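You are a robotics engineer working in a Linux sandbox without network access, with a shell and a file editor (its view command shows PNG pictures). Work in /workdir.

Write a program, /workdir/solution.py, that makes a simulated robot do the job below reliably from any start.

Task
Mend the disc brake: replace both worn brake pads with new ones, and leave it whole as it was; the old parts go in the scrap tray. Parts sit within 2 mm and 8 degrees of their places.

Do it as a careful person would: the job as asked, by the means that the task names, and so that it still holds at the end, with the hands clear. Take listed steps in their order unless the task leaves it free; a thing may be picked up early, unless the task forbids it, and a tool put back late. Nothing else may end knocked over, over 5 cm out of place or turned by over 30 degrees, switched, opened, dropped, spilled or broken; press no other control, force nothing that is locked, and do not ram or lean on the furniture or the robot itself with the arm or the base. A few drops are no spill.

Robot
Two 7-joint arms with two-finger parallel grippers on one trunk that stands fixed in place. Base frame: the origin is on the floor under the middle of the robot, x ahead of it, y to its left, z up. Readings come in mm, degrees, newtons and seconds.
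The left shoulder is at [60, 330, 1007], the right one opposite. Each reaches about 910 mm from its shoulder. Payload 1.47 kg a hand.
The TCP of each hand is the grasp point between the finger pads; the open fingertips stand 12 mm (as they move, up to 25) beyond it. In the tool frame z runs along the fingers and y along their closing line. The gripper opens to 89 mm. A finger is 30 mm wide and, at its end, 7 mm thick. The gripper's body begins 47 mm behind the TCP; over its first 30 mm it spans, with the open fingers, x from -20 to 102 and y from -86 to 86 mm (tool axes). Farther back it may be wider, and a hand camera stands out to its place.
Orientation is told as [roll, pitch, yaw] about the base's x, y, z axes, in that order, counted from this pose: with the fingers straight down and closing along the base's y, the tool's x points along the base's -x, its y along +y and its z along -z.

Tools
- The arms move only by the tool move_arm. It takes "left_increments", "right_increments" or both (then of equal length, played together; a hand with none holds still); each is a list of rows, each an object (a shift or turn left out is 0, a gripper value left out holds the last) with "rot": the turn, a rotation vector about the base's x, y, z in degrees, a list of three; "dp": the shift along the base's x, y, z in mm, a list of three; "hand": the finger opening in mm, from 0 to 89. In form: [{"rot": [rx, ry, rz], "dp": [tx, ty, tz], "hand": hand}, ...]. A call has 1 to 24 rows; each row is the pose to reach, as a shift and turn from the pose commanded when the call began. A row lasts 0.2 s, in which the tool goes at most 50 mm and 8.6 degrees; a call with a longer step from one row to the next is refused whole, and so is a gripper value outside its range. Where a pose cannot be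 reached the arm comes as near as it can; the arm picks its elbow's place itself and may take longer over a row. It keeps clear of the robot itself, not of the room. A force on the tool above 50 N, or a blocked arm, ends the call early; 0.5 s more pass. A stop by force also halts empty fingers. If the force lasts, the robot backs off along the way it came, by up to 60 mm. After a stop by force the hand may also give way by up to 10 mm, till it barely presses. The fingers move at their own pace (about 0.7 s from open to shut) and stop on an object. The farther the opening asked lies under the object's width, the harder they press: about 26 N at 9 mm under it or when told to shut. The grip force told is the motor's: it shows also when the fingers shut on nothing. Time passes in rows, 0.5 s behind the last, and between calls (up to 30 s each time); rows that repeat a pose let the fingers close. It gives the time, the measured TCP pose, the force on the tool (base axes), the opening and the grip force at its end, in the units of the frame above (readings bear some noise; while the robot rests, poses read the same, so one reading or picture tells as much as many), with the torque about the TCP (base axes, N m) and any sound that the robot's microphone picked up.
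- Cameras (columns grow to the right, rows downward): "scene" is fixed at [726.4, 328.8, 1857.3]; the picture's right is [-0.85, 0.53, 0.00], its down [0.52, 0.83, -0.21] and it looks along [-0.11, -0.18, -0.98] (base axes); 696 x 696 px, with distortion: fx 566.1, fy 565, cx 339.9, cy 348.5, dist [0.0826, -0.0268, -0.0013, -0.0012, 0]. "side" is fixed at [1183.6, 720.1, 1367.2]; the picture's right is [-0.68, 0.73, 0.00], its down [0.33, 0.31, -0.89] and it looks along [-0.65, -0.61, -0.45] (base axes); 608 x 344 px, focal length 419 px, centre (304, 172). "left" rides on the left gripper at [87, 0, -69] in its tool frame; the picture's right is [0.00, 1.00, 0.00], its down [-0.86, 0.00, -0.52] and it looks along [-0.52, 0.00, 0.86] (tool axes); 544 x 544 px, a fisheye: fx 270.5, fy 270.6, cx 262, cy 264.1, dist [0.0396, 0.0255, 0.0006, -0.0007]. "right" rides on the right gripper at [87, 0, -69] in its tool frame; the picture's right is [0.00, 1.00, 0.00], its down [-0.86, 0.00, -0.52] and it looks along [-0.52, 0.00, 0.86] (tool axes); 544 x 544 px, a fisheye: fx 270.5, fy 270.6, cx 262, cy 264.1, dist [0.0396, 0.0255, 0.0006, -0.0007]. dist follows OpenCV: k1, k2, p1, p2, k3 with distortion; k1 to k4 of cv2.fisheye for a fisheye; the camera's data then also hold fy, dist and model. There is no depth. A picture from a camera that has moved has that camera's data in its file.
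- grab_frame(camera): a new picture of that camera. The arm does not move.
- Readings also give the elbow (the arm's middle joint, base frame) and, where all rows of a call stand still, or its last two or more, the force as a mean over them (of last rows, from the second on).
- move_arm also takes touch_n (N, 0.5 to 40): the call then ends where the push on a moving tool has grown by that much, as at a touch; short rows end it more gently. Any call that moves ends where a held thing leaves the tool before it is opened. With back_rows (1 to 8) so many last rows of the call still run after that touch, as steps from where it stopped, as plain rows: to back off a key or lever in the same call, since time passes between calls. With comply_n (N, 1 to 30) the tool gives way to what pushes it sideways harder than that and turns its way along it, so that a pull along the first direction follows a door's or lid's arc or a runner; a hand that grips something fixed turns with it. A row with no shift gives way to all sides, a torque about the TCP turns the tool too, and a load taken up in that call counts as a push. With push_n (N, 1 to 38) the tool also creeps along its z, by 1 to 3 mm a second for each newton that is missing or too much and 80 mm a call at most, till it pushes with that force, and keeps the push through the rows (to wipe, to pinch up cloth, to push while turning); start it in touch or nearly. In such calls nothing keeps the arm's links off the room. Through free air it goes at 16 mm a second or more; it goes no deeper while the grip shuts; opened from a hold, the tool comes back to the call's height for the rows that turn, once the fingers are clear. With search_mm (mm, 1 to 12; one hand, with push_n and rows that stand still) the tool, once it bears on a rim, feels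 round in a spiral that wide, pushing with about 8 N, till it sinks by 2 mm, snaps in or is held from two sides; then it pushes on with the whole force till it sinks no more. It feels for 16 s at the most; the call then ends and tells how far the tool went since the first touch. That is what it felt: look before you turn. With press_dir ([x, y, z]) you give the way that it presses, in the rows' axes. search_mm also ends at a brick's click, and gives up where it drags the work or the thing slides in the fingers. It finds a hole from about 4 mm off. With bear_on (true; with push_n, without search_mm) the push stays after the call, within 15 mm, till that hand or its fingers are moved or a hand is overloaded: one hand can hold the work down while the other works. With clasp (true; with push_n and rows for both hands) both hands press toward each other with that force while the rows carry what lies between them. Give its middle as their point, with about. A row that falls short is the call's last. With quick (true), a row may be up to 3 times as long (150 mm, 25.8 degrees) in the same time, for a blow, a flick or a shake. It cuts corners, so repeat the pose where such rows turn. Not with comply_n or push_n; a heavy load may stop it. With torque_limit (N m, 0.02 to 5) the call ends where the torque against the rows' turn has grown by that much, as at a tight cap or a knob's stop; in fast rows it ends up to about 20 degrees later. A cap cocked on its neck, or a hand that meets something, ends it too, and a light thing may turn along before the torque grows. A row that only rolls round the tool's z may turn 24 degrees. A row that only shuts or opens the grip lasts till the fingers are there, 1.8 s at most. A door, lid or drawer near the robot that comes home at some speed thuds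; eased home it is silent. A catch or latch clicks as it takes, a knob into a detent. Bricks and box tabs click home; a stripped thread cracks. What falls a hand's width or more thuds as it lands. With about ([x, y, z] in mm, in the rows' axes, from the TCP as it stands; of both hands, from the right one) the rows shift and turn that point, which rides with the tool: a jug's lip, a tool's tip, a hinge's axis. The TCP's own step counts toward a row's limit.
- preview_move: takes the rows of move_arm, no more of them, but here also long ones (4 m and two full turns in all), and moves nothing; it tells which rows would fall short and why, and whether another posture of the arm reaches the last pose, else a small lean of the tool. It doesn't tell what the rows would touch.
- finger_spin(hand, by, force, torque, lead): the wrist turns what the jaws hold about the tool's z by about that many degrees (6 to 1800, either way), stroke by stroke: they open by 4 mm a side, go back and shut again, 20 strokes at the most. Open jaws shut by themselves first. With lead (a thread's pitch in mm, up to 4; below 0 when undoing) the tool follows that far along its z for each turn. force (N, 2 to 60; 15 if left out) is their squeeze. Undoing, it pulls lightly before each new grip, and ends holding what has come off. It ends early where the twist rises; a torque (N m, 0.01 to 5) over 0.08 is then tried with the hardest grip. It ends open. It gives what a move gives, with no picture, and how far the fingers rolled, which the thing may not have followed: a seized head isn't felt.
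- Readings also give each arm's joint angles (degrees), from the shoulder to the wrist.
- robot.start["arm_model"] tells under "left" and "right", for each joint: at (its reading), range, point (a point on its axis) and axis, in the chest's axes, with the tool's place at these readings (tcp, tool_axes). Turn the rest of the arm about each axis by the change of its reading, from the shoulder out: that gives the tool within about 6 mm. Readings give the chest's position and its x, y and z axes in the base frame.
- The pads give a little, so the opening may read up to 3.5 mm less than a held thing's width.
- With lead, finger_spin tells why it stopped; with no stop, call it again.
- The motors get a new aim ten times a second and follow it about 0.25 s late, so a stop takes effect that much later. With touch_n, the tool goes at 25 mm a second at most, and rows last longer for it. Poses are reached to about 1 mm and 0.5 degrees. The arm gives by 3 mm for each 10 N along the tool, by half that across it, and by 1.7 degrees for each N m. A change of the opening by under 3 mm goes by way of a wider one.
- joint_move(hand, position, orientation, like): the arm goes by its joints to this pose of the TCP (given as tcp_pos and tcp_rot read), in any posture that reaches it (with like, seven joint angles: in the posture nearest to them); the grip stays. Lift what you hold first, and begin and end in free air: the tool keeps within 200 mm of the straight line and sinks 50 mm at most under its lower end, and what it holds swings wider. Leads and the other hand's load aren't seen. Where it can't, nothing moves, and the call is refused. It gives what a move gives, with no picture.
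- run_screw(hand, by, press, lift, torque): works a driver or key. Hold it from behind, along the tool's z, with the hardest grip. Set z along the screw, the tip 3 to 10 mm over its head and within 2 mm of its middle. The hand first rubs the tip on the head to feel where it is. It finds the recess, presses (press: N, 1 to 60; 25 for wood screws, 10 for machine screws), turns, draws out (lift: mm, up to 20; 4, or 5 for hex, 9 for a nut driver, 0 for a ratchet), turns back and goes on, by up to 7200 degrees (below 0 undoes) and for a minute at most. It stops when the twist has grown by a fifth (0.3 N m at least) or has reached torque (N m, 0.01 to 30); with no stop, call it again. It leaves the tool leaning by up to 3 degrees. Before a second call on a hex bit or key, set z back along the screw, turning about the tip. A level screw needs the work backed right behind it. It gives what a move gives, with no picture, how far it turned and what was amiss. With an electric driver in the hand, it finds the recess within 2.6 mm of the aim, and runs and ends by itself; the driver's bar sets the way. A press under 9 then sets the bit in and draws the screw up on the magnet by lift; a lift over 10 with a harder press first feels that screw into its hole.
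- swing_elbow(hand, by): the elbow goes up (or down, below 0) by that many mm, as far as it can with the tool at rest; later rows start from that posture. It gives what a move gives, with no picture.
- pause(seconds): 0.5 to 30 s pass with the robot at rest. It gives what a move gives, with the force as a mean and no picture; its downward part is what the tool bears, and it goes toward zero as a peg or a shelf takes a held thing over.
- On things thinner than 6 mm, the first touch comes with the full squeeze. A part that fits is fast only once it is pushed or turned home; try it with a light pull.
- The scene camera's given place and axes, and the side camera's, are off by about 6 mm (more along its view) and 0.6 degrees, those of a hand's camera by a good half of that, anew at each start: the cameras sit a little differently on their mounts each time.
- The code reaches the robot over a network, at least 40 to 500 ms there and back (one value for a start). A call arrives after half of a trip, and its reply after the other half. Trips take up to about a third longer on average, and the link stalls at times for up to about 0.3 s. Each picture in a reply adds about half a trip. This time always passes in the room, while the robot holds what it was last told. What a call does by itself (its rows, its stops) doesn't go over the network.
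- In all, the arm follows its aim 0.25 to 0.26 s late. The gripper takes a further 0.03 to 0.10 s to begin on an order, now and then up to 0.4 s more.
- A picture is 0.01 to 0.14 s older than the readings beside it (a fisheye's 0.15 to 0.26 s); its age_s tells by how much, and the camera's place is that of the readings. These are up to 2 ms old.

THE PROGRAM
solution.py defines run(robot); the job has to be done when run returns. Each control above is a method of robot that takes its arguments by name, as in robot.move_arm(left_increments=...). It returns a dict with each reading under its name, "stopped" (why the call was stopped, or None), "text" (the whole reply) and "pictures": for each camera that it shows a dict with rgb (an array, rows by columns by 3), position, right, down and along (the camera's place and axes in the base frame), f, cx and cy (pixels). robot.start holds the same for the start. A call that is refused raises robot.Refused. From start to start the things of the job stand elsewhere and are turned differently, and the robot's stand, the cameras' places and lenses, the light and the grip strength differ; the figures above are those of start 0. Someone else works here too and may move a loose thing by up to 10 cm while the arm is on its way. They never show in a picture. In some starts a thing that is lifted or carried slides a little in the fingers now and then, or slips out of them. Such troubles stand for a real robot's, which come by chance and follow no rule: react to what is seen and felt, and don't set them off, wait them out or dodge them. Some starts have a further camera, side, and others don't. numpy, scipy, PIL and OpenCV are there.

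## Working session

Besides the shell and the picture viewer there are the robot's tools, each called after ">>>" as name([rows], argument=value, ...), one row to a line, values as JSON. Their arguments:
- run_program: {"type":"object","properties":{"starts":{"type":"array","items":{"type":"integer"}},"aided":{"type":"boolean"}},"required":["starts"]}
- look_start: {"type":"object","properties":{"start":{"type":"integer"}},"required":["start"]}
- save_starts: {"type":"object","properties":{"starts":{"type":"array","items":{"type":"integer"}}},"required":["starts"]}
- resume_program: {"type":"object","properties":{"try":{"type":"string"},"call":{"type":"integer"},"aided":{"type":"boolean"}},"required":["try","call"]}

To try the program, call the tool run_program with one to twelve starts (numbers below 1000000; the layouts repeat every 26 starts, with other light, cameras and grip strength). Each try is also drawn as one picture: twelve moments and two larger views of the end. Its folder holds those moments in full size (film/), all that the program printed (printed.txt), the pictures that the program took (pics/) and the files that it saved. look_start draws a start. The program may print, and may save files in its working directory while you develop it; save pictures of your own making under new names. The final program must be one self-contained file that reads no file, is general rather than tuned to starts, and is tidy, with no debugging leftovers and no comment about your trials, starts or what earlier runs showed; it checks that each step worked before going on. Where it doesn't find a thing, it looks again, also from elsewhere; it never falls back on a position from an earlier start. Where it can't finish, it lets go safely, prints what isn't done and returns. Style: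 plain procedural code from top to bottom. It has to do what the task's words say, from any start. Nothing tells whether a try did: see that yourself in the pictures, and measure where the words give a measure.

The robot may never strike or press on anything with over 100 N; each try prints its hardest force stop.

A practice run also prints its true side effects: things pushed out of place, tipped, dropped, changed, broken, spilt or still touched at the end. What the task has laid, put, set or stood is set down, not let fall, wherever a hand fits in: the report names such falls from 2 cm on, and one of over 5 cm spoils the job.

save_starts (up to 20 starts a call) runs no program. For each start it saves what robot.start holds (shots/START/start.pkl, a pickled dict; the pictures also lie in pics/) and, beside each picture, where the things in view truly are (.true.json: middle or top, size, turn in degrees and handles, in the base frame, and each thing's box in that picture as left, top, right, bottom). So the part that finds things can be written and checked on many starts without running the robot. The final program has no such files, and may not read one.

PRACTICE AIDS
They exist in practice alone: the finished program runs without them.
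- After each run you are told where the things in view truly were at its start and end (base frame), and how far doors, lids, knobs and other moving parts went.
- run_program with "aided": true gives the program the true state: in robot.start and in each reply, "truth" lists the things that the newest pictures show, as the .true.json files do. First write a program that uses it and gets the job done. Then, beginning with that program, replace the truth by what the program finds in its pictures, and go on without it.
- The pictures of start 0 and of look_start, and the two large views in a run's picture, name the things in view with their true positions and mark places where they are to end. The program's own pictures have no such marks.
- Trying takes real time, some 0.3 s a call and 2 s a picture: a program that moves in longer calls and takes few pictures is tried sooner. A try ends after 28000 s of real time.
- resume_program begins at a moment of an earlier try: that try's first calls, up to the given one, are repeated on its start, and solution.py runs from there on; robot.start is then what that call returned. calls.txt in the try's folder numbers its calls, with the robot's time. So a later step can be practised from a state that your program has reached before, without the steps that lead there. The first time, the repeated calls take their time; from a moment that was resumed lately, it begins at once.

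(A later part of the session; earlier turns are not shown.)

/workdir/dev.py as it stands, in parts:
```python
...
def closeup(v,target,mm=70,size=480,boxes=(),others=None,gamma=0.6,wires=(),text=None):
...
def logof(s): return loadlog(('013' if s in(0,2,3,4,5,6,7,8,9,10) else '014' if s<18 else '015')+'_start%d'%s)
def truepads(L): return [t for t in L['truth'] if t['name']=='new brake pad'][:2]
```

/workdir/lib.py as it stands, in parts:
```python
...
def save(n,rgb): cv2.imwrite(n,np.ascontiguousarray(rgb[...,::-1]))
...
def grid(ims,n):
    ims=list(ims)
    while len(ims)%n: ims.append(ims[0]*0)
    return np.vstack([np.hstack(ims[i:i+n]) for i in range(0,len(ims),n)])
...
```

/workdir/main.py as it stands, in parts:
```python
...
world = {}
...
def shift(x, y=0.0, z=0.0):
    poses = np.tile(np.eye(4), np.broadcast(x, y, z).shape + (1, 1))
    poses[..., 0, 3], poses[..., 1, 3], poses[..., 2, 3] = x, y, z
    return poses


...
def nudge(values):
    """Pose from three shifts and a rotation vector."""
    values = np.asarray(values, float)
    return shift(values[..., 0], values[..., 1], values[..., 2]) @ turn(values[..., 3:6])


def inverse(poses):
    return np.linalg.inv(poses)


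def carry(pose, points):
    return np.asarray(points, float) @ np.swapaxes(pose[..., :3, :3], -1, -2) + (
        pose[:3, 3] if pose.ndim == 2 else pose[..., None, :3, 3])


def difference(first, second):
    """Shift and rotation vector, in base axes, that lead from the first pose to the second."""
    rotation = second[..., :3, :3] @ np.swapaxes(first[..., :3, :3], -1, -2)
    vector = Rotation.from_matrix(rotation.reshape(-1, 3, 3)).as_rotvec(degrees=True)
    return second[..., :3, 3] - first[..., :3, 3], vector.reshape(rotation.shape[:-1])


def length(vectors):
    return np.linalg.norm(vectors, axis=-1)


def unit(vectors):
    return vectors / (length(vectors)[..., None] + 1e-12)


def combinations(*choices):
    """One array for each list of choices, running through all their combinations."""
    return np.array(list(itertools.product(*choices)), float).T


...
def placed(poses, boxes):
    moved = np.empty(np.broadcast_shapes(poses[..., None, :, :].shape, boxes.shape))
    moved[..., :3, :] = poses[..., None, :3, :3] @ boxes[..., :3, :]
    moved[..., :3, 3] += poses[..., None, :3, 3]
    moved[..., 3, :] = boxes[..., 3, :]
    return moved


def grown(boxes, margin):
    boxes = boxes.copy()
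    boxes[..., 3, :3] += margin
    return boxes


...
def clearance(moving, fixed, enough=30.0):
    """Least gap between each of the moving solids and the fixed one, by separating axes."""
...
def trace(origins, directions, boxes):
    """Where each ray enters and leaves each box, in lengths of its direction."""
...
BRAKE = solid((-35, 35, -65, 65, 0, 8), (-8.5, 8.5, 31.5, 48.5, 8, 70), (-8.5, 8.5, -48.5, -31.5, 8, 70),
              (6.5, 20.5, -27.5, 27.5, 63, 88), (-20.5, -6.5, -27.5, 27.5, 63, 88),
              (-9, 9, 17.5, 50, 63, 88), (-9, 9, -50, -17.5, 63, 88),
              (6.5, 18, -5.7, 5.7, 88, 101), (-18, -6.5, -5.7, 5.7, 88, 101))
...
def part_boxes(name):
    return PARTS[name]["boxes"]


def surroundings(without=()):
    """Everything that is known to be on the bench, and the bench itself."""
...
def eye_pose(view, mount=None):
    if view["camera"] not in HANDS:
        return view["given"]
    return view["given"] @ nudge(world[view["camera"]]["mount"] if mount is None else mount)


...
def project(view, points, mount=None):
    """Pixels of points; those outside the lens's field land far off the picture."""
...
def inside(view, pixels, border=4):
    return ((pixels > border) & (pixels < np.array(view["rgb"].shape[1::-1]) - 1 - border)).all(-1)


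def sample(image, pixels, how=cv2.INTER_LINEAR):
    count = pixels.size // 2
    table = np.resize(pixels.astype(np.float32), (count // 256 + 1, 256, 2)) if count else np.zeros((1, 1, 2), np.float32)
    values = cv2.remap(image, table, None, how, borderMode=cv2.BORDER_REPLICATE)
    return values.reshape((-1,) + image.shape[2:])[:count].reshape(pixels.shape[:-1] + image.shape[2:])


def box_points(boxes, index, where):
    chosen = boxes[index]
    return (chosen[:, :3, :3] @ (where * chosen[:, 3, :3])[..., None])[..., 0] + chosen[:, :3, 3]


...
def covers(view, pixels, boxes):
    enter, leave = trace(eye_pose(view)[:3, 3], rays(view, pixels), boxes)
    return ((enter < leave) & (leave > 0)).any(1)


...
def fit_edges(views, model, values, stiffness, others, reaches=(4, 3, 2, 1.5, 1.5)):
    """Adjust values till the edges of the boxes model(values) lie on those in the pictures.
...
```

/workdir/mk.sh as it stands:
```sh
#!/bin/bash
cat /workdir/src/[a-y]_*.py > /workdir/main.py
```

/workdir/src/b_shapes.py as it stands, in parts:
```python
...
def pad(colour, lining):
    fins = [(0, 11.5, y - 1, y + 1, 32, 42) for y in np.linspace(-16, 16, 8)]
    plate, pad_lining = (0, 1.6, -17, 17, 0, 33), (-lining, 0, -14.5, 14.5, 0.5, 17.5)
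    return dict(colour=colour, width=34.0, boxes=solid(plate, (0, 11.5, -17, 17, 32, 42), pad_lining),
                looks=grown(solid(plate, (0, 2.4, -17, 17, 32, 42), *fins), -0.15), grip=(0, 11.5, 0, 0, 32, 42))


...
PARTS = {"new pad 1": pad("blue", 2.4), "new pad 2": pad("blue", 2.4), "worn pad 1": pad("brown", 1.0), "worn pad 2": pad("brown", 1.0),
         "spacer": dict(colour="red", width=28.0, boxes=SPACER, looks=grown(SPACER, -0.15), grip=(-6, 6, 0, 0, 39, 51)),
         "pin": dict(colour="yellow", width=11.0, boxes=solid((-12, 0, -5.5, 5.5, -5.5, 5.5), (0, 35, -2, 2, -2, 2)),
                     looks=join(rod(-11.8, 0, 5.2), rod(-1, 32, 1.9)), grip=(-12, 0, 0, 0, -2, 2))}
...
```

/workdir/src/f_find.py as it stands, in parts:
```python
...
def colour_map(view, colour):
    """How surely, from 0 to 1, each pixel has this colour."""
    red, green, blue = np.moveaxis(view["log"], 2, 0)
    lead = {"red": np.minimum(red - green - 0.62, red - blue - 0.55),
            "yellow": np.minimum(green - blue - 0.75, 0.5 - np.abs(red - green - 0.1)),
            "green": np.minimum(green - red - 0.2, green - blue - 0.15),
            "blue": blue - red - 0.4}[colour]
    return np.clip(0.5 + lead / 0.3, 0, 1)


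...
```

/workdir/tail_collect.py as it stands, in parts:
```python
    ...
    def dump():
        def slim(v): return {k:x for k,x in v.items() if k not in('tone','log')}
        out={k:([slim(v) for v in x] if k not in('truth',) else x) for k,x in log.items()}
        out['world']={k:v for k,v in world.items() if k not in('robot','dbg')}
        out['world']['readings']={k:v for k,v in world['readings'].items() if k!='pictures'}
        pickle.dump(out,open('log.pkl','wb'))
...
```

View /workdir/v/a.png

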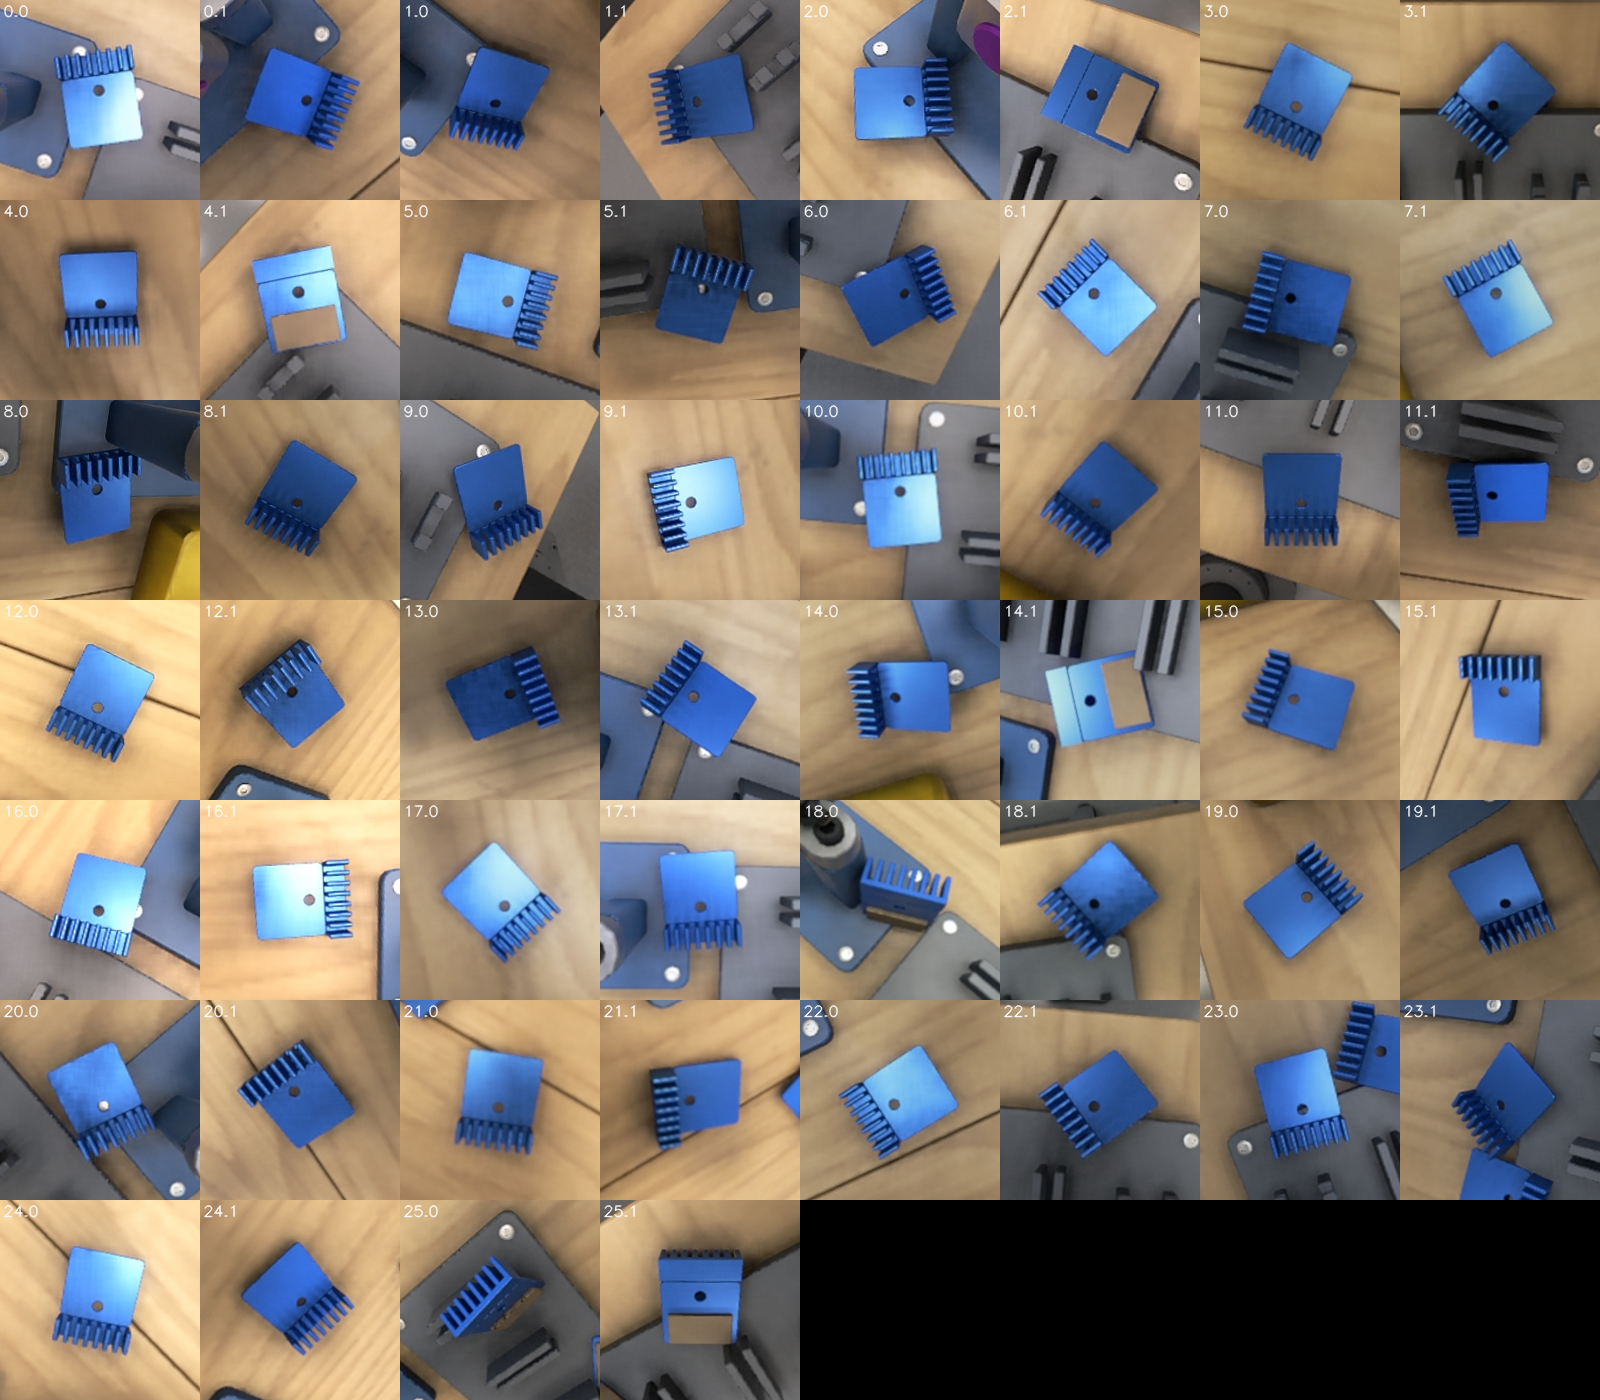

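```bash
cd /workdir; python3 - <<'E'
p='src/f_find.py';s=open(p).read()
s=s.replace('''"blue": blue - red - 0.4}[colour]''','''"blue": np.maximum(blue - red - 0.92, np.minimum(blue - red - 0.22, 3 * (blue - 5.38)))}[colour]''')
open(p,'w').write(s)
E
./mk.sh; cat > t8.py <<'E'
from dev import *
ims=[]
for s in range(26):
    L=logof(s)
    for i,t in enumerate(truepads(L)):
        v=dict(L['pad%d'%i][0]); m=M.colour_map(v,'blue'); v['rgb']=np.uint8(v['rgb']*0.4+m[...,None]*np.array([150,150,0]))
        ims.append(closeup(v,t['centre'],mm=90,size=150,gamma=1,text=f'{s}.{i}'))
save('v/a.png',grid(ims,9))
E
OMP_NUM_THREADS=1 python3 t8.py
```

```text
(no output)
```

View /workdir/v/a.png

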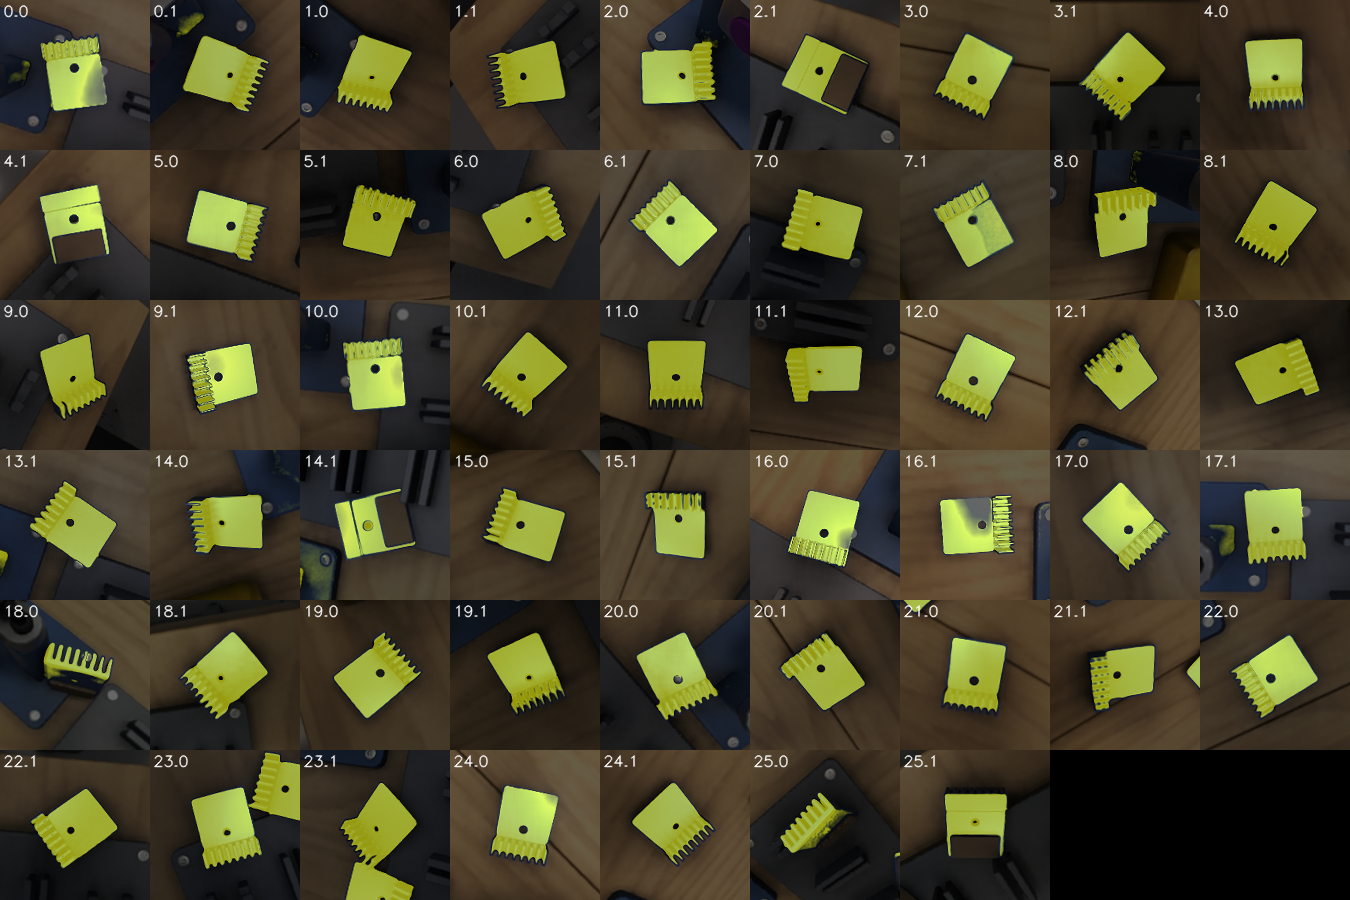

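```bash
cd /workdir; cat > src/h_parts.py <<'E'


# ---------------------------------------------------------------- finding the loose parts

CHANCE = np.random.default_rng(1)


def middle_of(name):
    corners = box_points(part_boxes(name), *np.divmod(np.arange(2 * len(part_boxes(name))), 2)[:1], np.resize([[-1], [1]], (2 * len(part_boxes(name)), 1)))
    return (corners.min(0) + corners.max(0)) / 2


def lines_of_sight(views, colour, middle, spacing, others):
    """Rays round the middle: origins, directions, free lengths and how much each speaks for the colour (-1 to 1)."""
    grid = combinations(*[np.arange(-40, 40, spacing)] * 2).T
    grid, lines = grid[length(grid) < 40], []
    for view in views:
        eye = eye_pose(view)
        across = unit(np.cross(middle - eye[:3, 3], eye[:3, 1]))
        points = middle + grid @ [across, unit(np.cross(middle - eye[:3, 3], across))]
        pixels, directions = project(view, points), unit(points - eye[:3, 3])
        blur = 0.4 * spacing * view["f"] / length(middle - eye[:3, 3])
        shares = sample(cv2.GaussianBlur(colour_map(view, colour), (0, 0), blur), pixels)
        enter, leave = trace(eye[:3, 3], directions, grown(others, -0.5))
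        free = np.where((enter < leave) & (enter > 0), enter, 2000).min(1, initial=2000)
        weights = (2 * shares - 1) * inside(view, pixels) * sample(view["free"], pixels)
        lines.append(np.c_[np.tile(eye[:3, 3], (len(grid), 1)), directions, free, weights])
    return np.concatenate(lines)


def agreement(name, poses, lines):
    """For each pose of the part, the summed say of the rays that meet its coloured faces, and their number."""
    totals, coloured = [], PARTS[name]["coloured"]
    for some in np.array_split(poses, len(poses) * len(lines) // 30000 + 1):
        enter, leave = trace(carry(inverse(some), lines[:, :3]), lines[:, 3:6] @ some[:, :3, :3], part_boxes(name))
        depths = np.where(enter < leave, enter, np.inf)
        met = depths[..., :coloured].min(2) < np.minimum(lines[:, 6], depths[..., coloured:].min(2, initial=np.inf))
        totals.append([met @ lines[:, 7], met.sum(1)])
    return np.concatenate(totals, 1)


def locate(name, views, near):
    """The part's pose close to a point, and how well, from 0 to 1, it fits the views."""
    part, middle = PARTS[name], shift(*middle_of(name))
    others = surroundings([name])
    coarse, fine = (lines_of_sight(views, part["colour"], near, spacing, others) for spacing in (5.0, 2.5))
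    poses = shift(*(near + CHANCE.normal(0, 3, (5000, 3))).T)
    poses[:, :3, :3] = Rotation.from_quat(CHANCE.normal(size=(5000, 4))).as_matrix()
    scores = agreement(name, poses @ inverse(middle), coarse)[0]
    for keep, spread, lines in ((80, 3, coarse), (60, 3, coarse), (40, 2, coarse), (30, 1.5, coarse),
                                (16, 1, fine), (10, 0.7, fine), (8, 0.5, fine), (6, 0.3, fine)):
        steps = CHANCE.normal(size=(keep, 24, 6)) * spread * [1, 1, 1, 3, 3, 3] * (np.arange(24) > 0)[:, None]
        trials = poses[np.argsort(-scores)[:keep], None] @ nudge(steps)
        scores = agreement(name, trials.reshape(-1, 4, 4) @ inverse(middle), lines)[0].reshape(keep, 24)
        poses, scores = trials[np.arange(keep), scores.argmax(1)], scores.max(1)
    found = []
    for pose in poses[np.argsort(-scores)]:
        if all(length(difference(pose, other)[1]) > 15 for other, _ in found) and len(found) < 3:
            values, share = fit_edges(views, lambda values: placed(pose @ nudge(values) @ inverse(middle), part["looks"]),
                                      np.zeros(6), np.repeat([0.3, 0.1], 3), others)
            total, count = agreement(name, (pose @ nudge(values) @ inverse(middle))[None], fine)[:, 0]
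            found.append((pose @ nudge(values), share * max(total, 0) / max(count, 20)))
    pose, quality = max(found, key=lambda entry: entry[1])
    world['dbg']=[round(f[1],2) for f in found]
    return pose @ inverse(middle), quality
E
python3 - <<'E'
p='/workdir/src/h_parts.py';s=open(p).read()
a=s.index('def middle_of');b=s.index('def lines_of_sight')
s=s[:a]+'''def middle_of(name):
    places, halves = part_boxes(name)[:, :3, 3], part_boxes(name)[:, 3, :3]
    return ((places - halves).min(0) + (places + halves).max(0)) / 2


'''+s[b:]
open(p,'w').write(s)
p='/workdir/src/b_shapes.py';s=open(p).read()
s=s.replace('dict(colour=colour, width','dict(colour=colour, coloured=2, width').replace('dict(colour="red", ','dict(colour="red", coloured=2, ').replace('dict(colour="yellow", ','dict(colour="yellow", coloured=2, ')
open(p,'w').write(s)
E
./mk.sh; cat > t9.py <<'E'
from dev import *
import sys,time,pickle
R={}
for s in map(int,sys.argv[2:]):
    L=logof(s)
    for i,t in enumerate(truepads(L)):
        t0=time.time(); V=L['pad%d'%i]
        near=np.array(t['centre'])+np.random.uniform(-5,5,3)
        P,q=M.locate('new pad 1',V,near)
        c=M.carry(P,M.middle_of('new pad 1'))
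        gap=M.clearance(M.placed(P[None],M.part_boxes('new pad 1')),M.surroundings())[0]
        print(s,i,'err',c-t['centre'],'q',M.world['dbg'],'xz',P[2,0].round(2),P[2,1].round(2),P[2,2].round(2),'gap %.1f'%gap,'t %.1f'%(time.time()-t0),flush=True)
        R[s,i]=P
pickle.dump(R,open(sys.argv[1],'wb'))
E
export OMP_NUM_THREADS=1; python3 t9.py p0.pkl $(seq 0 12) > o0 & python3 t9.py p1.pkl $(seq 13 25) > o1; wait; cat o0 o1 | sed 's/np.float64//g'
```

```text
0 0 err [ 0.55  0.41 -0.66] q [(0.55)] xz 0.99 -0.0 -0.1 gap -0.4 t 1.1
0 1 err [ 0.35  0.76 -0.19] q [(0.66)] xz 0.91 0.01 -0.42 gap -0.3 t 1.1
1 0 err [ 0.34 -0.8  -1.06] q [(0.52)] xz 0.96 0.15 -0.21 gap -2.7 t 1.1
1 1 err [ 0.03 -0.12  0.16] q [(0.58), (0.24)] xz 0.99 -0.01 -0.11 gap 0.3 t 1.2
2 0 err [ 0.62 -0.73 -1.7 ] q [(0.56)] xz 0.98 0.0 -0.18 gap -3.4 t 1.1
2 1 err [-0.59  0.03  0.28] q [(0.42), (0.43), (0.43)] xz -0.91 0.31 0.28 gap -0.7 t 1.3
3 0 err [ 0.36  0.   -0.97] q [(0.45)] xz 1.0 0.01 -0.08 gap -0.9 t 1.1
3 1 err [-0.04 -0.23 -0.18] q [(0.47)] xz 0.98 -0.12 0.15 gap -0.9 t 1.1
4 0 err [-0.19  0.12 -0.38] q [(0.57), (0.29)] xz 1.0 -0.0 -0.1 gap -0.1 t 1.2
4 1 err [ 0.3  -0.17  0.66] q [(0.51), (0.27)] xz -1.0 -0.01 0.08 gap -0.4 t 1.2
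5 0 err [ 0.21 -0.18 -1.7 ] q [(0.43), (0.25)] xz 0.98 0.02 -0.18 gap -3.0 t 1.3
5 1 err [ 0.53 -0.15 -0.75] q [(0.5), (0.31)] xz 1.0 -0.01 -0.08 gap -0.1 t 1.2
6 0 err [0.09 0.3  0.01] q [(0.54), (0.38), (0.43)] xz 0.93 -0.06 -0.36 gap 0.2 t 1.3
6 1 err [ 0.64  0.24 -1.15] q [(0.47)] xz 0.99 0.01 -0.16 gap -2.2 t 1.1
7 0 err [-0.21  0.34  0.3 ] q [(0.63)] xz 0.93 -0.36 -0.05 gap -0.4 t 1.1
7 1 err [ 0.04  0.03 -1.11] q [(0.42), (0.34)] xz 0.98 -0.01 -0.17 gap -2.5 t 1.2
8 0 err [ 0.06  0.14 -0.53] q [(0.64)] xz 1.0 0.0 -0.0 gap -0.6 t 1.1
8 1 err [ 0.14 -0.09 -0.64] q [(0.51)] xz 0.99 0.01 -0.1 gap -0.8 t 1.1
9 0 err [ 0.03 -0.15 -0.01] q [(0.64)] xz 0.94 0.11 -0.32 gap 0.1 t 1.1
9 1 err [ 0.49 -0.47 -0.56] q [(0.58)] xz 1.0 0.0 -0.09 gap -0.2 t 1.2
10 0 err [-0.2  -0.26 -0.17] q [(0.51)] xz 1.0 0.0 -0.09 gap 0.3 t 1.1
10 1 err [ 0.58 -0.02 -1.93] q [(0.34), (0.24)] xz 0.98 -0.04 -0.18 gap -3.8 t 1.3
11 0 err [ 0.27 -0.39  0.03] q [(0.65)] xz 0.91 -0.0 -0.41 gap -0.1 t 1.1
11 1 err [ 0.02  1.04 -1.58] q [(0.42), (0.3)] xz 0.97 0.19 -0.12 gap -2.6 t 1.2
12 0 err [-0.54 -0.43 -0.37] q [(0.54)] xz 1.0 -0.0 -0.09 gap -0.5 t 1.1
12 1 err [-0.64 -0.55 -0.34] q [(0.51)] xz 0.99 -0.0 -0.1 gap -0.6 t 1.1
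13 0 err [ 0.05  0.63 -0.11] q [(0.64)] xz 1.0 0.0 -0.09 gap -0.3 t 1.0
13 1 err [ 0.32 -0.36  0.61] q [(0.59)] xz 0.94 -0.32 -0.1 gap -0.6 t 1.0
14 0 err [-0.65 -0.72 -1.77] q [(0.42), (0.31)] xz 0.91 0.06 -0.4 gap -4.7 t 1.2
14 1 err [ 0.22 -0.96  0.29] q [(0.44), (0.37)] xz -0.95 -0.01 0.32 gap -1.3 t 1.2
15 0 err [-0.13  0.74 -0.21] q [(0.56)] xz 1.0 0.0 -0.08 gap 0.3 t 1.0
15 1 err [-0.32  0.71 -0.44] q [(0.49)] xz 1.0 0.02 -0.08 gap -0.3 t 1.1
16 0 err [-0.02 -0.21 -0.1 ] q [(0.5)] xz 1.0 -0.0 -0.09 gap -0.1 t 1.1
16 1 err [-0.12 -0.58 -0.31] q [(0.29), (0.32), (0.23)] xz 0.99 -0.01 0.14 gap -3.7 t 1.3
17 0 err [-0.42 -0.27 -0.73] q [(0.62)] xz 0.99 0.03 -0.1 gap -1.3 t 1.1
17 1 err [ 0.48  0.19 -0.69] q [(0.64)] xz 1.0 0.01 -0.08 gap -1.1 t 1.1
18 0 err [-1.3   0.05 -0.28] q [(0.1)] xz -0.09 -0.01 1.0 gap -4.5 t 1.1
18 1 err [ 0.13 -0.34 -0.31] q [(0.49)] xz 0.96 -0.28 0.03 gap -1.3 t 1.1
19 0 err [ 0.07 -0.09 -0.16] q [(0.59)] xz 1.0 0.01 -0.09 gap -0.2 t 1.1
19 1 err [-0.65  0.57 -1.97] q [(0.35), (0.23)] xz 0.97 0.05 -0.22 gap -5.2 t 1.2
20 0 err [-0.36 -0.05 -0.21] q [(0.64)] xz 1.0 0.01 -0.09 gap -3.1 t 1.1
20 1 err [0.32 0.07 0.15] q [(0.51)] xz 0.99 -0.0 -0.1 gap -0.2 t 1.1
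21 0 err [-0.39 -0.32 -0.19] q [(0.44), (0.44), (0.44)] xz 0.99 -0.03 -0.11 gap -0.7 t 1.3
21 1 err [-0.32 -0.71 -0.06] q [(0.5), (0.26), (0.21)] xz 1.0 0.0 -0.07 gap 0.0 t 1.4
22 0 err [ 0.2  -0.23 -0.58] q [(0.56)] xz 1.0 -0.01 -0.07 gap -0.3 t 1.1
22 1 err [ 0.01  0.03 -1.23] q [(0.57)] xz 0.96 -0.24 0.11 gap -0.8 t 1.1
23 0 err [-0.56  0.42 -0.55] q [(0.62)] xz 1.0 -0.01 -0.0 gap -0.3 t 1.1
23 1 err [ 0.17  0.16 -0.34] q [(0.55)] xz 0.95 -0.13 -0.28 gap 0.2 t 1.1
24 0 err [ 0.27  0.34 -0.09] q [(0.47)] xz 1.0 0.02 -0.09 gap 0.2 t 1.1
24 1 err [-0.04 -0.1  -0.19] q [(0.4), (0.19)] xz 0.99 0.02 -0.12 gap -0.3 t 1.2
25 0 err [ 0.33  0.43 -0.09] q [(0.44)] xz -0.58 -0.0 0.82 gap -0.7 t 1.1
25 1 err [-0.17 -0.55  0.73] q [(0.43), (0.42), (0.41)] xz -1.0 -0.02 0.05 gap -0.1 t 1.4
```

```bash
cd /workdir; cat > t10.py <<'E'
from dev import *
import sys,pickle
R={**pickle.load(open('p0.pkl','rb')),**pickle.load(open('p1.pkl','rb'))}
ims=[]
for k in sys.argv[1:]:
    s,i=map(int,k.split('.')); L=logof(s); P=R[s,i]
    for v in L['pad%d'%i]: ims.append(closeup(v,M.carry(P,M.middle_of('new pad 1')),mm=62,size=400,boxes=[M.placed(P,M.PARTS['new pad 1']['looks'])],others=M.surroundings(),text=k))
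save('v/a.png',grid(ims,3))
E
OMP_NUM_THREADS=1 python3 t10.py 10.1 19.1 13.0 18.0
```

```text
(no output)
```

View /workdir/v/a.png

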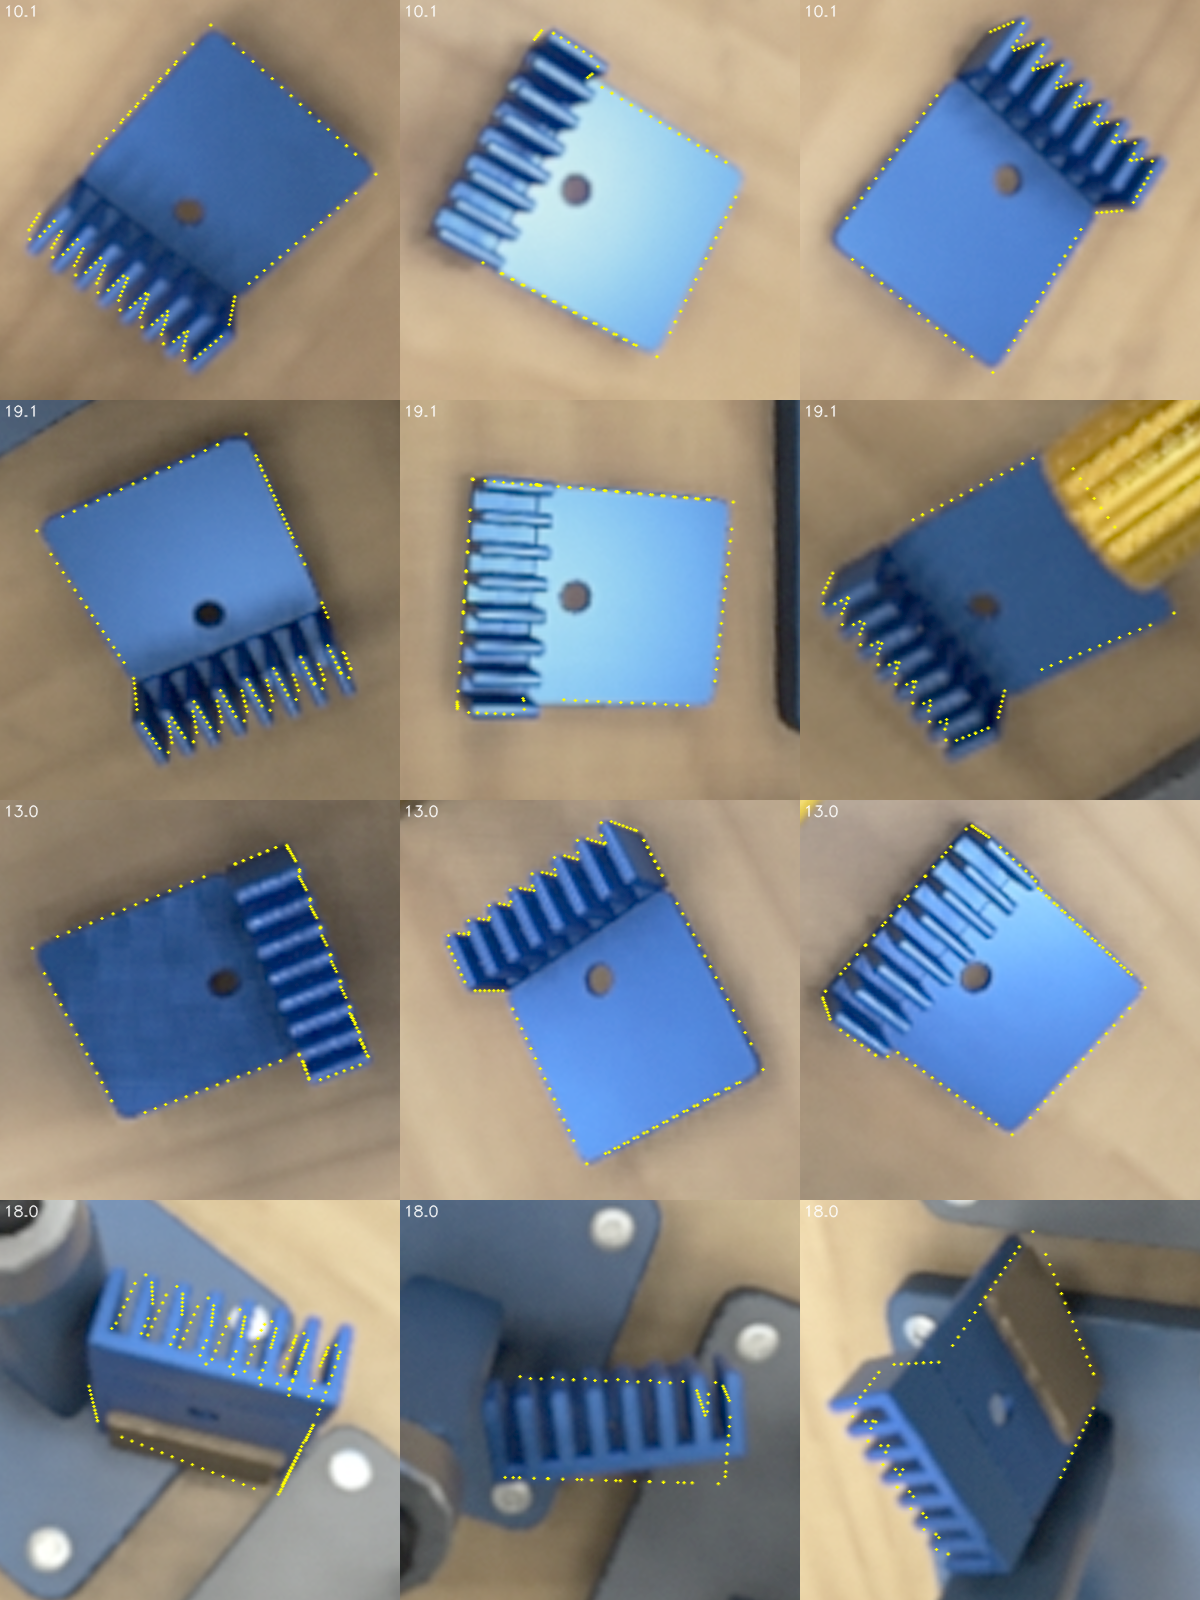

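```bash
cd /workdir; cat > src/h_parts.py <<'E'


# ---------------------------------------------------------------- finding the loose parts

CHANCE = np.random.default_rng(1)


def middle_of(name):
    places, halves = part_boxes(name)[:, :3, 3], part_boxes(name)[:, 3, :3]
    return ((places - halves).min(0) + (places + halves).max(0)) / 2


def colour_shares(view, colour, pixels, blur):
    """How surely the pixels show a part of this colour. Dull blue counts for little in front of the blue stand."""
    def shares(shade):
        return sample(cv2.GaussianBlur(colour_map(view, shade), (0, 0), blur), pixels)

    if colour != "blue":
        return shares(colour)
    on_stand = covers(view, pixels, grown(placed(world["brake"], BRAKE), 0.7))
    return np.maximum(shares("blue"), shares("dull blue") * np.where(on_stand, 0.35, 1))


def lines_of_sight(views, colour, middle, spacing, others):
    """Rays round the middle: origins, directions, free lengths and how much each speaks for the colour (-1 to 1)."""
    grid = combinations(*[np.arange(-40, 40, spacing)] * 2).T
    grid, lines = grid[length(grid) < 40], []
    for view in views:
        eye = eye_pose(view)[:3, 3]
        across = unit(np.cross(middle - eye, view["given"][:3, 1]))
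        points = middle + grid @ [across, unit(np.cross(middle - eye, across))]
        pixels, directions = project(view, points), unit(points - eye)
        shares = colour_shares(view, colour, pixels, 0.4 * spacing * view["f"] / length(middle - eye))
        enter, leave = trace(eye, directions, grown(others, -0.5))
        free = np.where((enter < leave) & (enter > 0), enter, 2000).min(1, initial=2000)
        weights = (2 * shares - 1) * inside(view, pixels) * sample(view["free"], pixels) * spacing ** 2
        lines.append(np.c_[np.tile(eye, (len(grid), 1)), directions, free, weights])
    return np.concatenate(lines)


def agreement(name, poses, lines):
    """For each pose of the part, the summed say of the rays that meet its coloured faces, and the most it could be."""
    totals, coloured = [], PARTS[name]["coloured"]
    for some in np.array_split(poses, len(poses) * len(lines) // 30000 + 1):
        enter, leave = trace(carry(inverse(some), lines[:, :3]), lines[:, 3:6] @ some[:, :3, :3], part_boxes(name))
        depths = np.where(enter < leave, enter, np.inf)
        met = depths[..., :coloured].min(2) < np.minimum(lines[:, 6], depths[..., coloured:].min(2, initial=np.inf))
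        totals.append([met @ lines[:, 7], met.sum(1) * np.abs(lines[:, 7]).max()])
    return np.concatenate(totals, 1)


def locate(name, views, near):
    """The pose of a part that lies close to a point, and how well, from 0 to 1, it fits the views."""
    part, centring, others = PARTS[name], shift(*-middle_of(name)), surroundings([name])
    coarse, fine = (lines_of_sight(views, part["colour"], near, spacing, others) for spacing in (5.0, 2.5))

    def unrest(poses):
        return np.maximum(np.abs(clearance(placed(poses @ centring, part["boxes"]), others)) - 0.7, 0)

    def polish(pose):
        values, share = fit_edges(views, lambda values: placed(pose @ nudge(values) @ centring, part["looks"]),
                                  np.zeros(6), np.repeat([0.3, 0.1], 3), others)
        pose = pose @ nudge(values)
        total, most = agreement(name, pose[None] @ centring, fine)[:, 0]
        return pose, share * max(total, 0) / max(most, 100) / (1 + 0.1 * unrest(pose[None])[0])

    poses = shift(*(near + CHANCE.normal(0, 3, (5000, 3))).T)
    poses[:, :3, :3] = Rotation.from_quat(CHANCE.normal(size=(5000, 4))).as_matrix()
    scores = agreement(name, poses @ centring, coarse)[0]
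    for keep, spread, lines in ((80, 3, coarse), (60, 3, coarse), (40, 2, coarse), (30, 1.5, coarse),
                                (16, 1, fine), (10, 0.7, fine), (8, 0.5, fine), (6, 0.3, fine)):
        steps = CHANCE.normal(size=(keep, 24, 6)) * spread * [1, 1, 1, 3, 3, 3] * (np.arange(24) > 0)[:, None]
        trials = (poses[np.argsort(-scores)[:keep], None] @ nudge(steps)).reshape(-1, 4, 4)
        scores = (agreement(name, trials @ centring, lines)[0] * (1 - 0.02 / spread * unrest(trials))).reshape(keep, 24)
        poses, scores = trials[24 * np.arange(keep) + scores.argmax(1)], scores.max(1)
    found = [polish(pose) for pose in poses]
    for _ in range(6):
        found.append(polish(max(found, key=lambda entry: entry[1])[0] @ nudge(CHANCE.normal(size=6) * [1, 1, 1, 3, 3, 3])))
    pose, quality = max(found, key=lambda entry: entry[1])
    world['dbg']=np.array([f[1] for f in found])
    return pose @ centring, quality
E
python3 - <<'E'
p='src/f_find.py';s=open(p).read()
s=s.replace('''            "blue": np.maximum''','''            "dull blue": blue - red - 0.32,
            "blue": np.maximum''')
open(p,'w').write(s)
E
./mk.sh; sed -i "s/M.world\['dbg'\],/round(q,2),(M.world['dbg']>q-.05).sum(),/" t9.py
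export OMP_NUM_THREADS=1; python3 t9.py p0.pkl $(seq 0 12) > o0 & python3 t9.py p1.pkl $(seq 13 25) > o1; wait; cat o0 o1 | sed 's/np.float64//g'
```

```text
0 0 err [ 0.55  0.41 -0.65] q 0.59 11 xz 0.99 -0.0 -0.1 gap -0.4 t 2.3
0 1 err [ 0.35  0.76 -0.19] q 0.76 7 xz 0.91 0.01 -0.42 gap -0.3 t 2.4
1 0 err [ 0.45 -0.24  0.11] q 0.68 11 xz 0.96 0.23 -0.17 gap 0.2 t 2.3
1 1 err [ 0.03 -0.12  0.15] q 0.74 11 xz 0.99 -0.01 -0.11 gap 0.3 t 2.4
2 0 err [ 0.39 -0.49 -0.37] q 0.62 1 xz 1.0 0.02 -0.1 gap -0.7 t 2.4
2 1 err [-0.61  0.05  0.35] q 0.58 9 xz -0.91 0.31 0.28 gap -0.6 t 2.6
3 0 err [ 0.42 -0.03 -0.68] q 0.6 11 xz 1.0 -0.01 -0.08 gap -0.6 t 2.5
3 1 err [-0.04 -0.23 -0.19] q 0.59 12 xz 0.98 -0.12 0.14 gap -0.9 t 2.5
4 0 err [-0.19  0.12 -0.38] q 0.69 11 xz 1.0 -0.0 -0.1 gap -0.2 t 2.4
4 1 err [ 0.3  -0.17  0.66] q 0.67 12 xz -1.0 -0.01 0.08 gap -0.4 t 2.4
5 0 err [ 0.23 -0.2  -0.6 ] q 0.68 11 xz 0.99 0.03 -0.12 gap -0.7 t 2.4
5 1 err [ 0.53 -0.17 -0.77] q 0.62 12 xz 1.0 -0.01 -0.08 gap -0.2 t 2.5
6 0 err [0.1  0.29 0.03] q 0.64 9 xz 0.93 -0.06 -0.36 gap 0.1 t 2.5
6 1 err [ 0.27  0.19 -0.7 ] q 0.58 9 xz 1.0 0.01 -0.09 gap -0.4 t 2.7
7 0 err [-0.21  0.34  0.34] q 0.71 12 xz 0.93 -0.36 -0.05 gap -0.4 t 2.7
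7 1 err [ 0.03 -0.14 -0.12] q 0.66 11 xz 0.99 -0.01 -0.12 gap -0.5 t 2.3
8 0 err [ 0.06  0.14 -0.53] q 0.67 10 xz 1.0 0.0 -0.0 gap -0.6 t 2.3
8 1 err [ 0.14 -0.09 -0.63] q 0.69 10 xz 0.99 0.01 -0.1 gap -0.8 t 2.4
9 0 err [ 0.03 -0.15 -0.01] q 0.77 12 xz 0.94 0.11 -0.32 gap 0.1 t 2.2
9 1 err [ 0.47 -0.48 -0.55] q 0.74 11 xz 1.0 0.0 -0.09 gap -0.2 t 2.2
10 0 err [-0.21 -0.25 -0.18] q 0.58 10 xz 1.0 0.0 -0.09 gap 0.2 t 2.7
10 1 err [ 0.23  0.07 -0.35] q 0.72 12 xz 1.0 -0.01 -0.08 gap -0.1 t 2.3
11 0 err [ 0.27 -0.39  0.03] q 0.79 10 xz 0.91 -0.0 -0.41 gap -0.1 t 2.4
11 1 err [-0.14  0.04  0.38] q 0.77 11 xz 0.95 0.31 -0.08 gap 0.1 t 2.4
12 0 err [-0.55 -0.44 -0.48] q 0.69 12 xz 1.0 0.0 -0.1 gap -0.7 t 2.3
12 1 err [-0.64 -0.55 -0.33] q 0.7 12 xz 0.99 -0.0 -0.1 gap -0.6 t 2.3
13 0 err [ 0.04  0.63 -0.11] q 0.75 11 xz 1.0 0.0 -0.09 gap -0.3 t 2.2
13 1 err [ 0.35 -0.37  0.68] q 0.65 11 xz 0.94 -0.33 -0.09 gap -0.5 t 2.3
14 0 err [-0.36 -0.4  -0.35] q 0.56 9 xz 0.95 -0.0 -0.31 gap -0.6 t 2.5
14 1 err [ 0.2  -0.94  0.3 ] q 0.58 11 xz -0.95 -0.01 0.32 gap -1.3 t 2.5
15 0 err [-0.15  0.72 -0.27] q 0.69 11 xz 1.0 0.0 -0.08 gap 0.2 t 2.4
15 1 err [-0.32  0.7  -0.42] q 0.6 11 xz 1.0 0.02 -0.08 gap -0.2 t 2.4
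16 0 err [-0.02 -0.21 -0.09] q 0.62 12 xz 1.0 -0.0 -0.09 gap -0.1 t 2.6
16 1 err [-0.12 -0.35  0.02] q 0.55 7 xz 0.99 0.02 -0.1 gap -0.5 t 2.6
17 0 err [-0.42 -0.27 -0.73] q 0.7 10 xz 0.99 0.03 -0.1 gap -1.3 t 2.3
17 1 err [ 0.44  0.23 -0.54] q 0.67 11 xz 0.99 -0.01 -0.1 gap -0.8 t 2.6
18 0 err [ 0.39  0.08 -0.26] q 0.26 5 xz -0.06 0.07 1.0 gap -3.5 t 2.7
18 1 err [ 0.09 -0.19 -0.67] q 0.56 12 xz 0.97 -0.25 0.02 gap -1.1 t 2.6
19 0 err [ 0.06 -0.09 -0.16] q 0.74 12 xz 1.0 0.01 -0.09 gap -0.2 t 2.3
19 1 err [-0.61  0.3   0.03] q 0.67 10 xz 1.0 0.02 -0.08 gap -0.1 t 2.5
20 0 err [-0.36 -0.05 -0.21] q 0.55 12 xz 1.0 0.01 -0.09 gap -3.1 t 2.3
20 1 err [0.32 0.04 0.18] q 0.65 12 xz 1.0 -0.0 -0.1 gap -0.1 t 2.4
21 0 err [-0.39 -0.32 -0.18] q 0.59 12 xz 0.99 -0.03 -0.11 gap -0.7 t 2.2
21 1 err [-0.32 -0.71 -0.04] q 0.7 11 xz 1.0 0.0 -0.07 gap 0.0 t 2.2
22 0 err [ 0.19 -0.23 -0.57] q 0.67 12 xz 1.0 -0.01 -0.07 gap -0.3 t 2.3
22 1 err [ 0.02  0.03 -1.23] q 0.66 12 xz 0.96 -0.24 0.11 gap -0.8 t 2.3
23 0 err [-0.56  0.42 -0.55] q 0.72 12 xz 1.0 -0.01 -0.0 gap -0.3 t 2.4
23 1 err [ 0.17  0.16 -0.35] q 0.64 12 xz 0.95 -0.13 -0.28 gap 0.2 t 2.5
24 0 err [ 0.27  0.35 -0.08] q 0.6 12 xz 1.0 0.02 -0.09 gap 0.2 t 2.4
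24 1 err [-0.04 -0.1  -0.19] q 0.52 12 xz 0.99 0.02 -0.12 gap -0.3 t 2.3
25 0 err [ 0.33  0.43 -0.09] q 0.65 12 xz -0.58 -0.0 0.82 gap -0.7 t 2.3
25 1 err [-0.17 -0.55  0.72] q 0.56 12 xz -1.0 -0.02 0.05 gap -0.1 t 2.4
```

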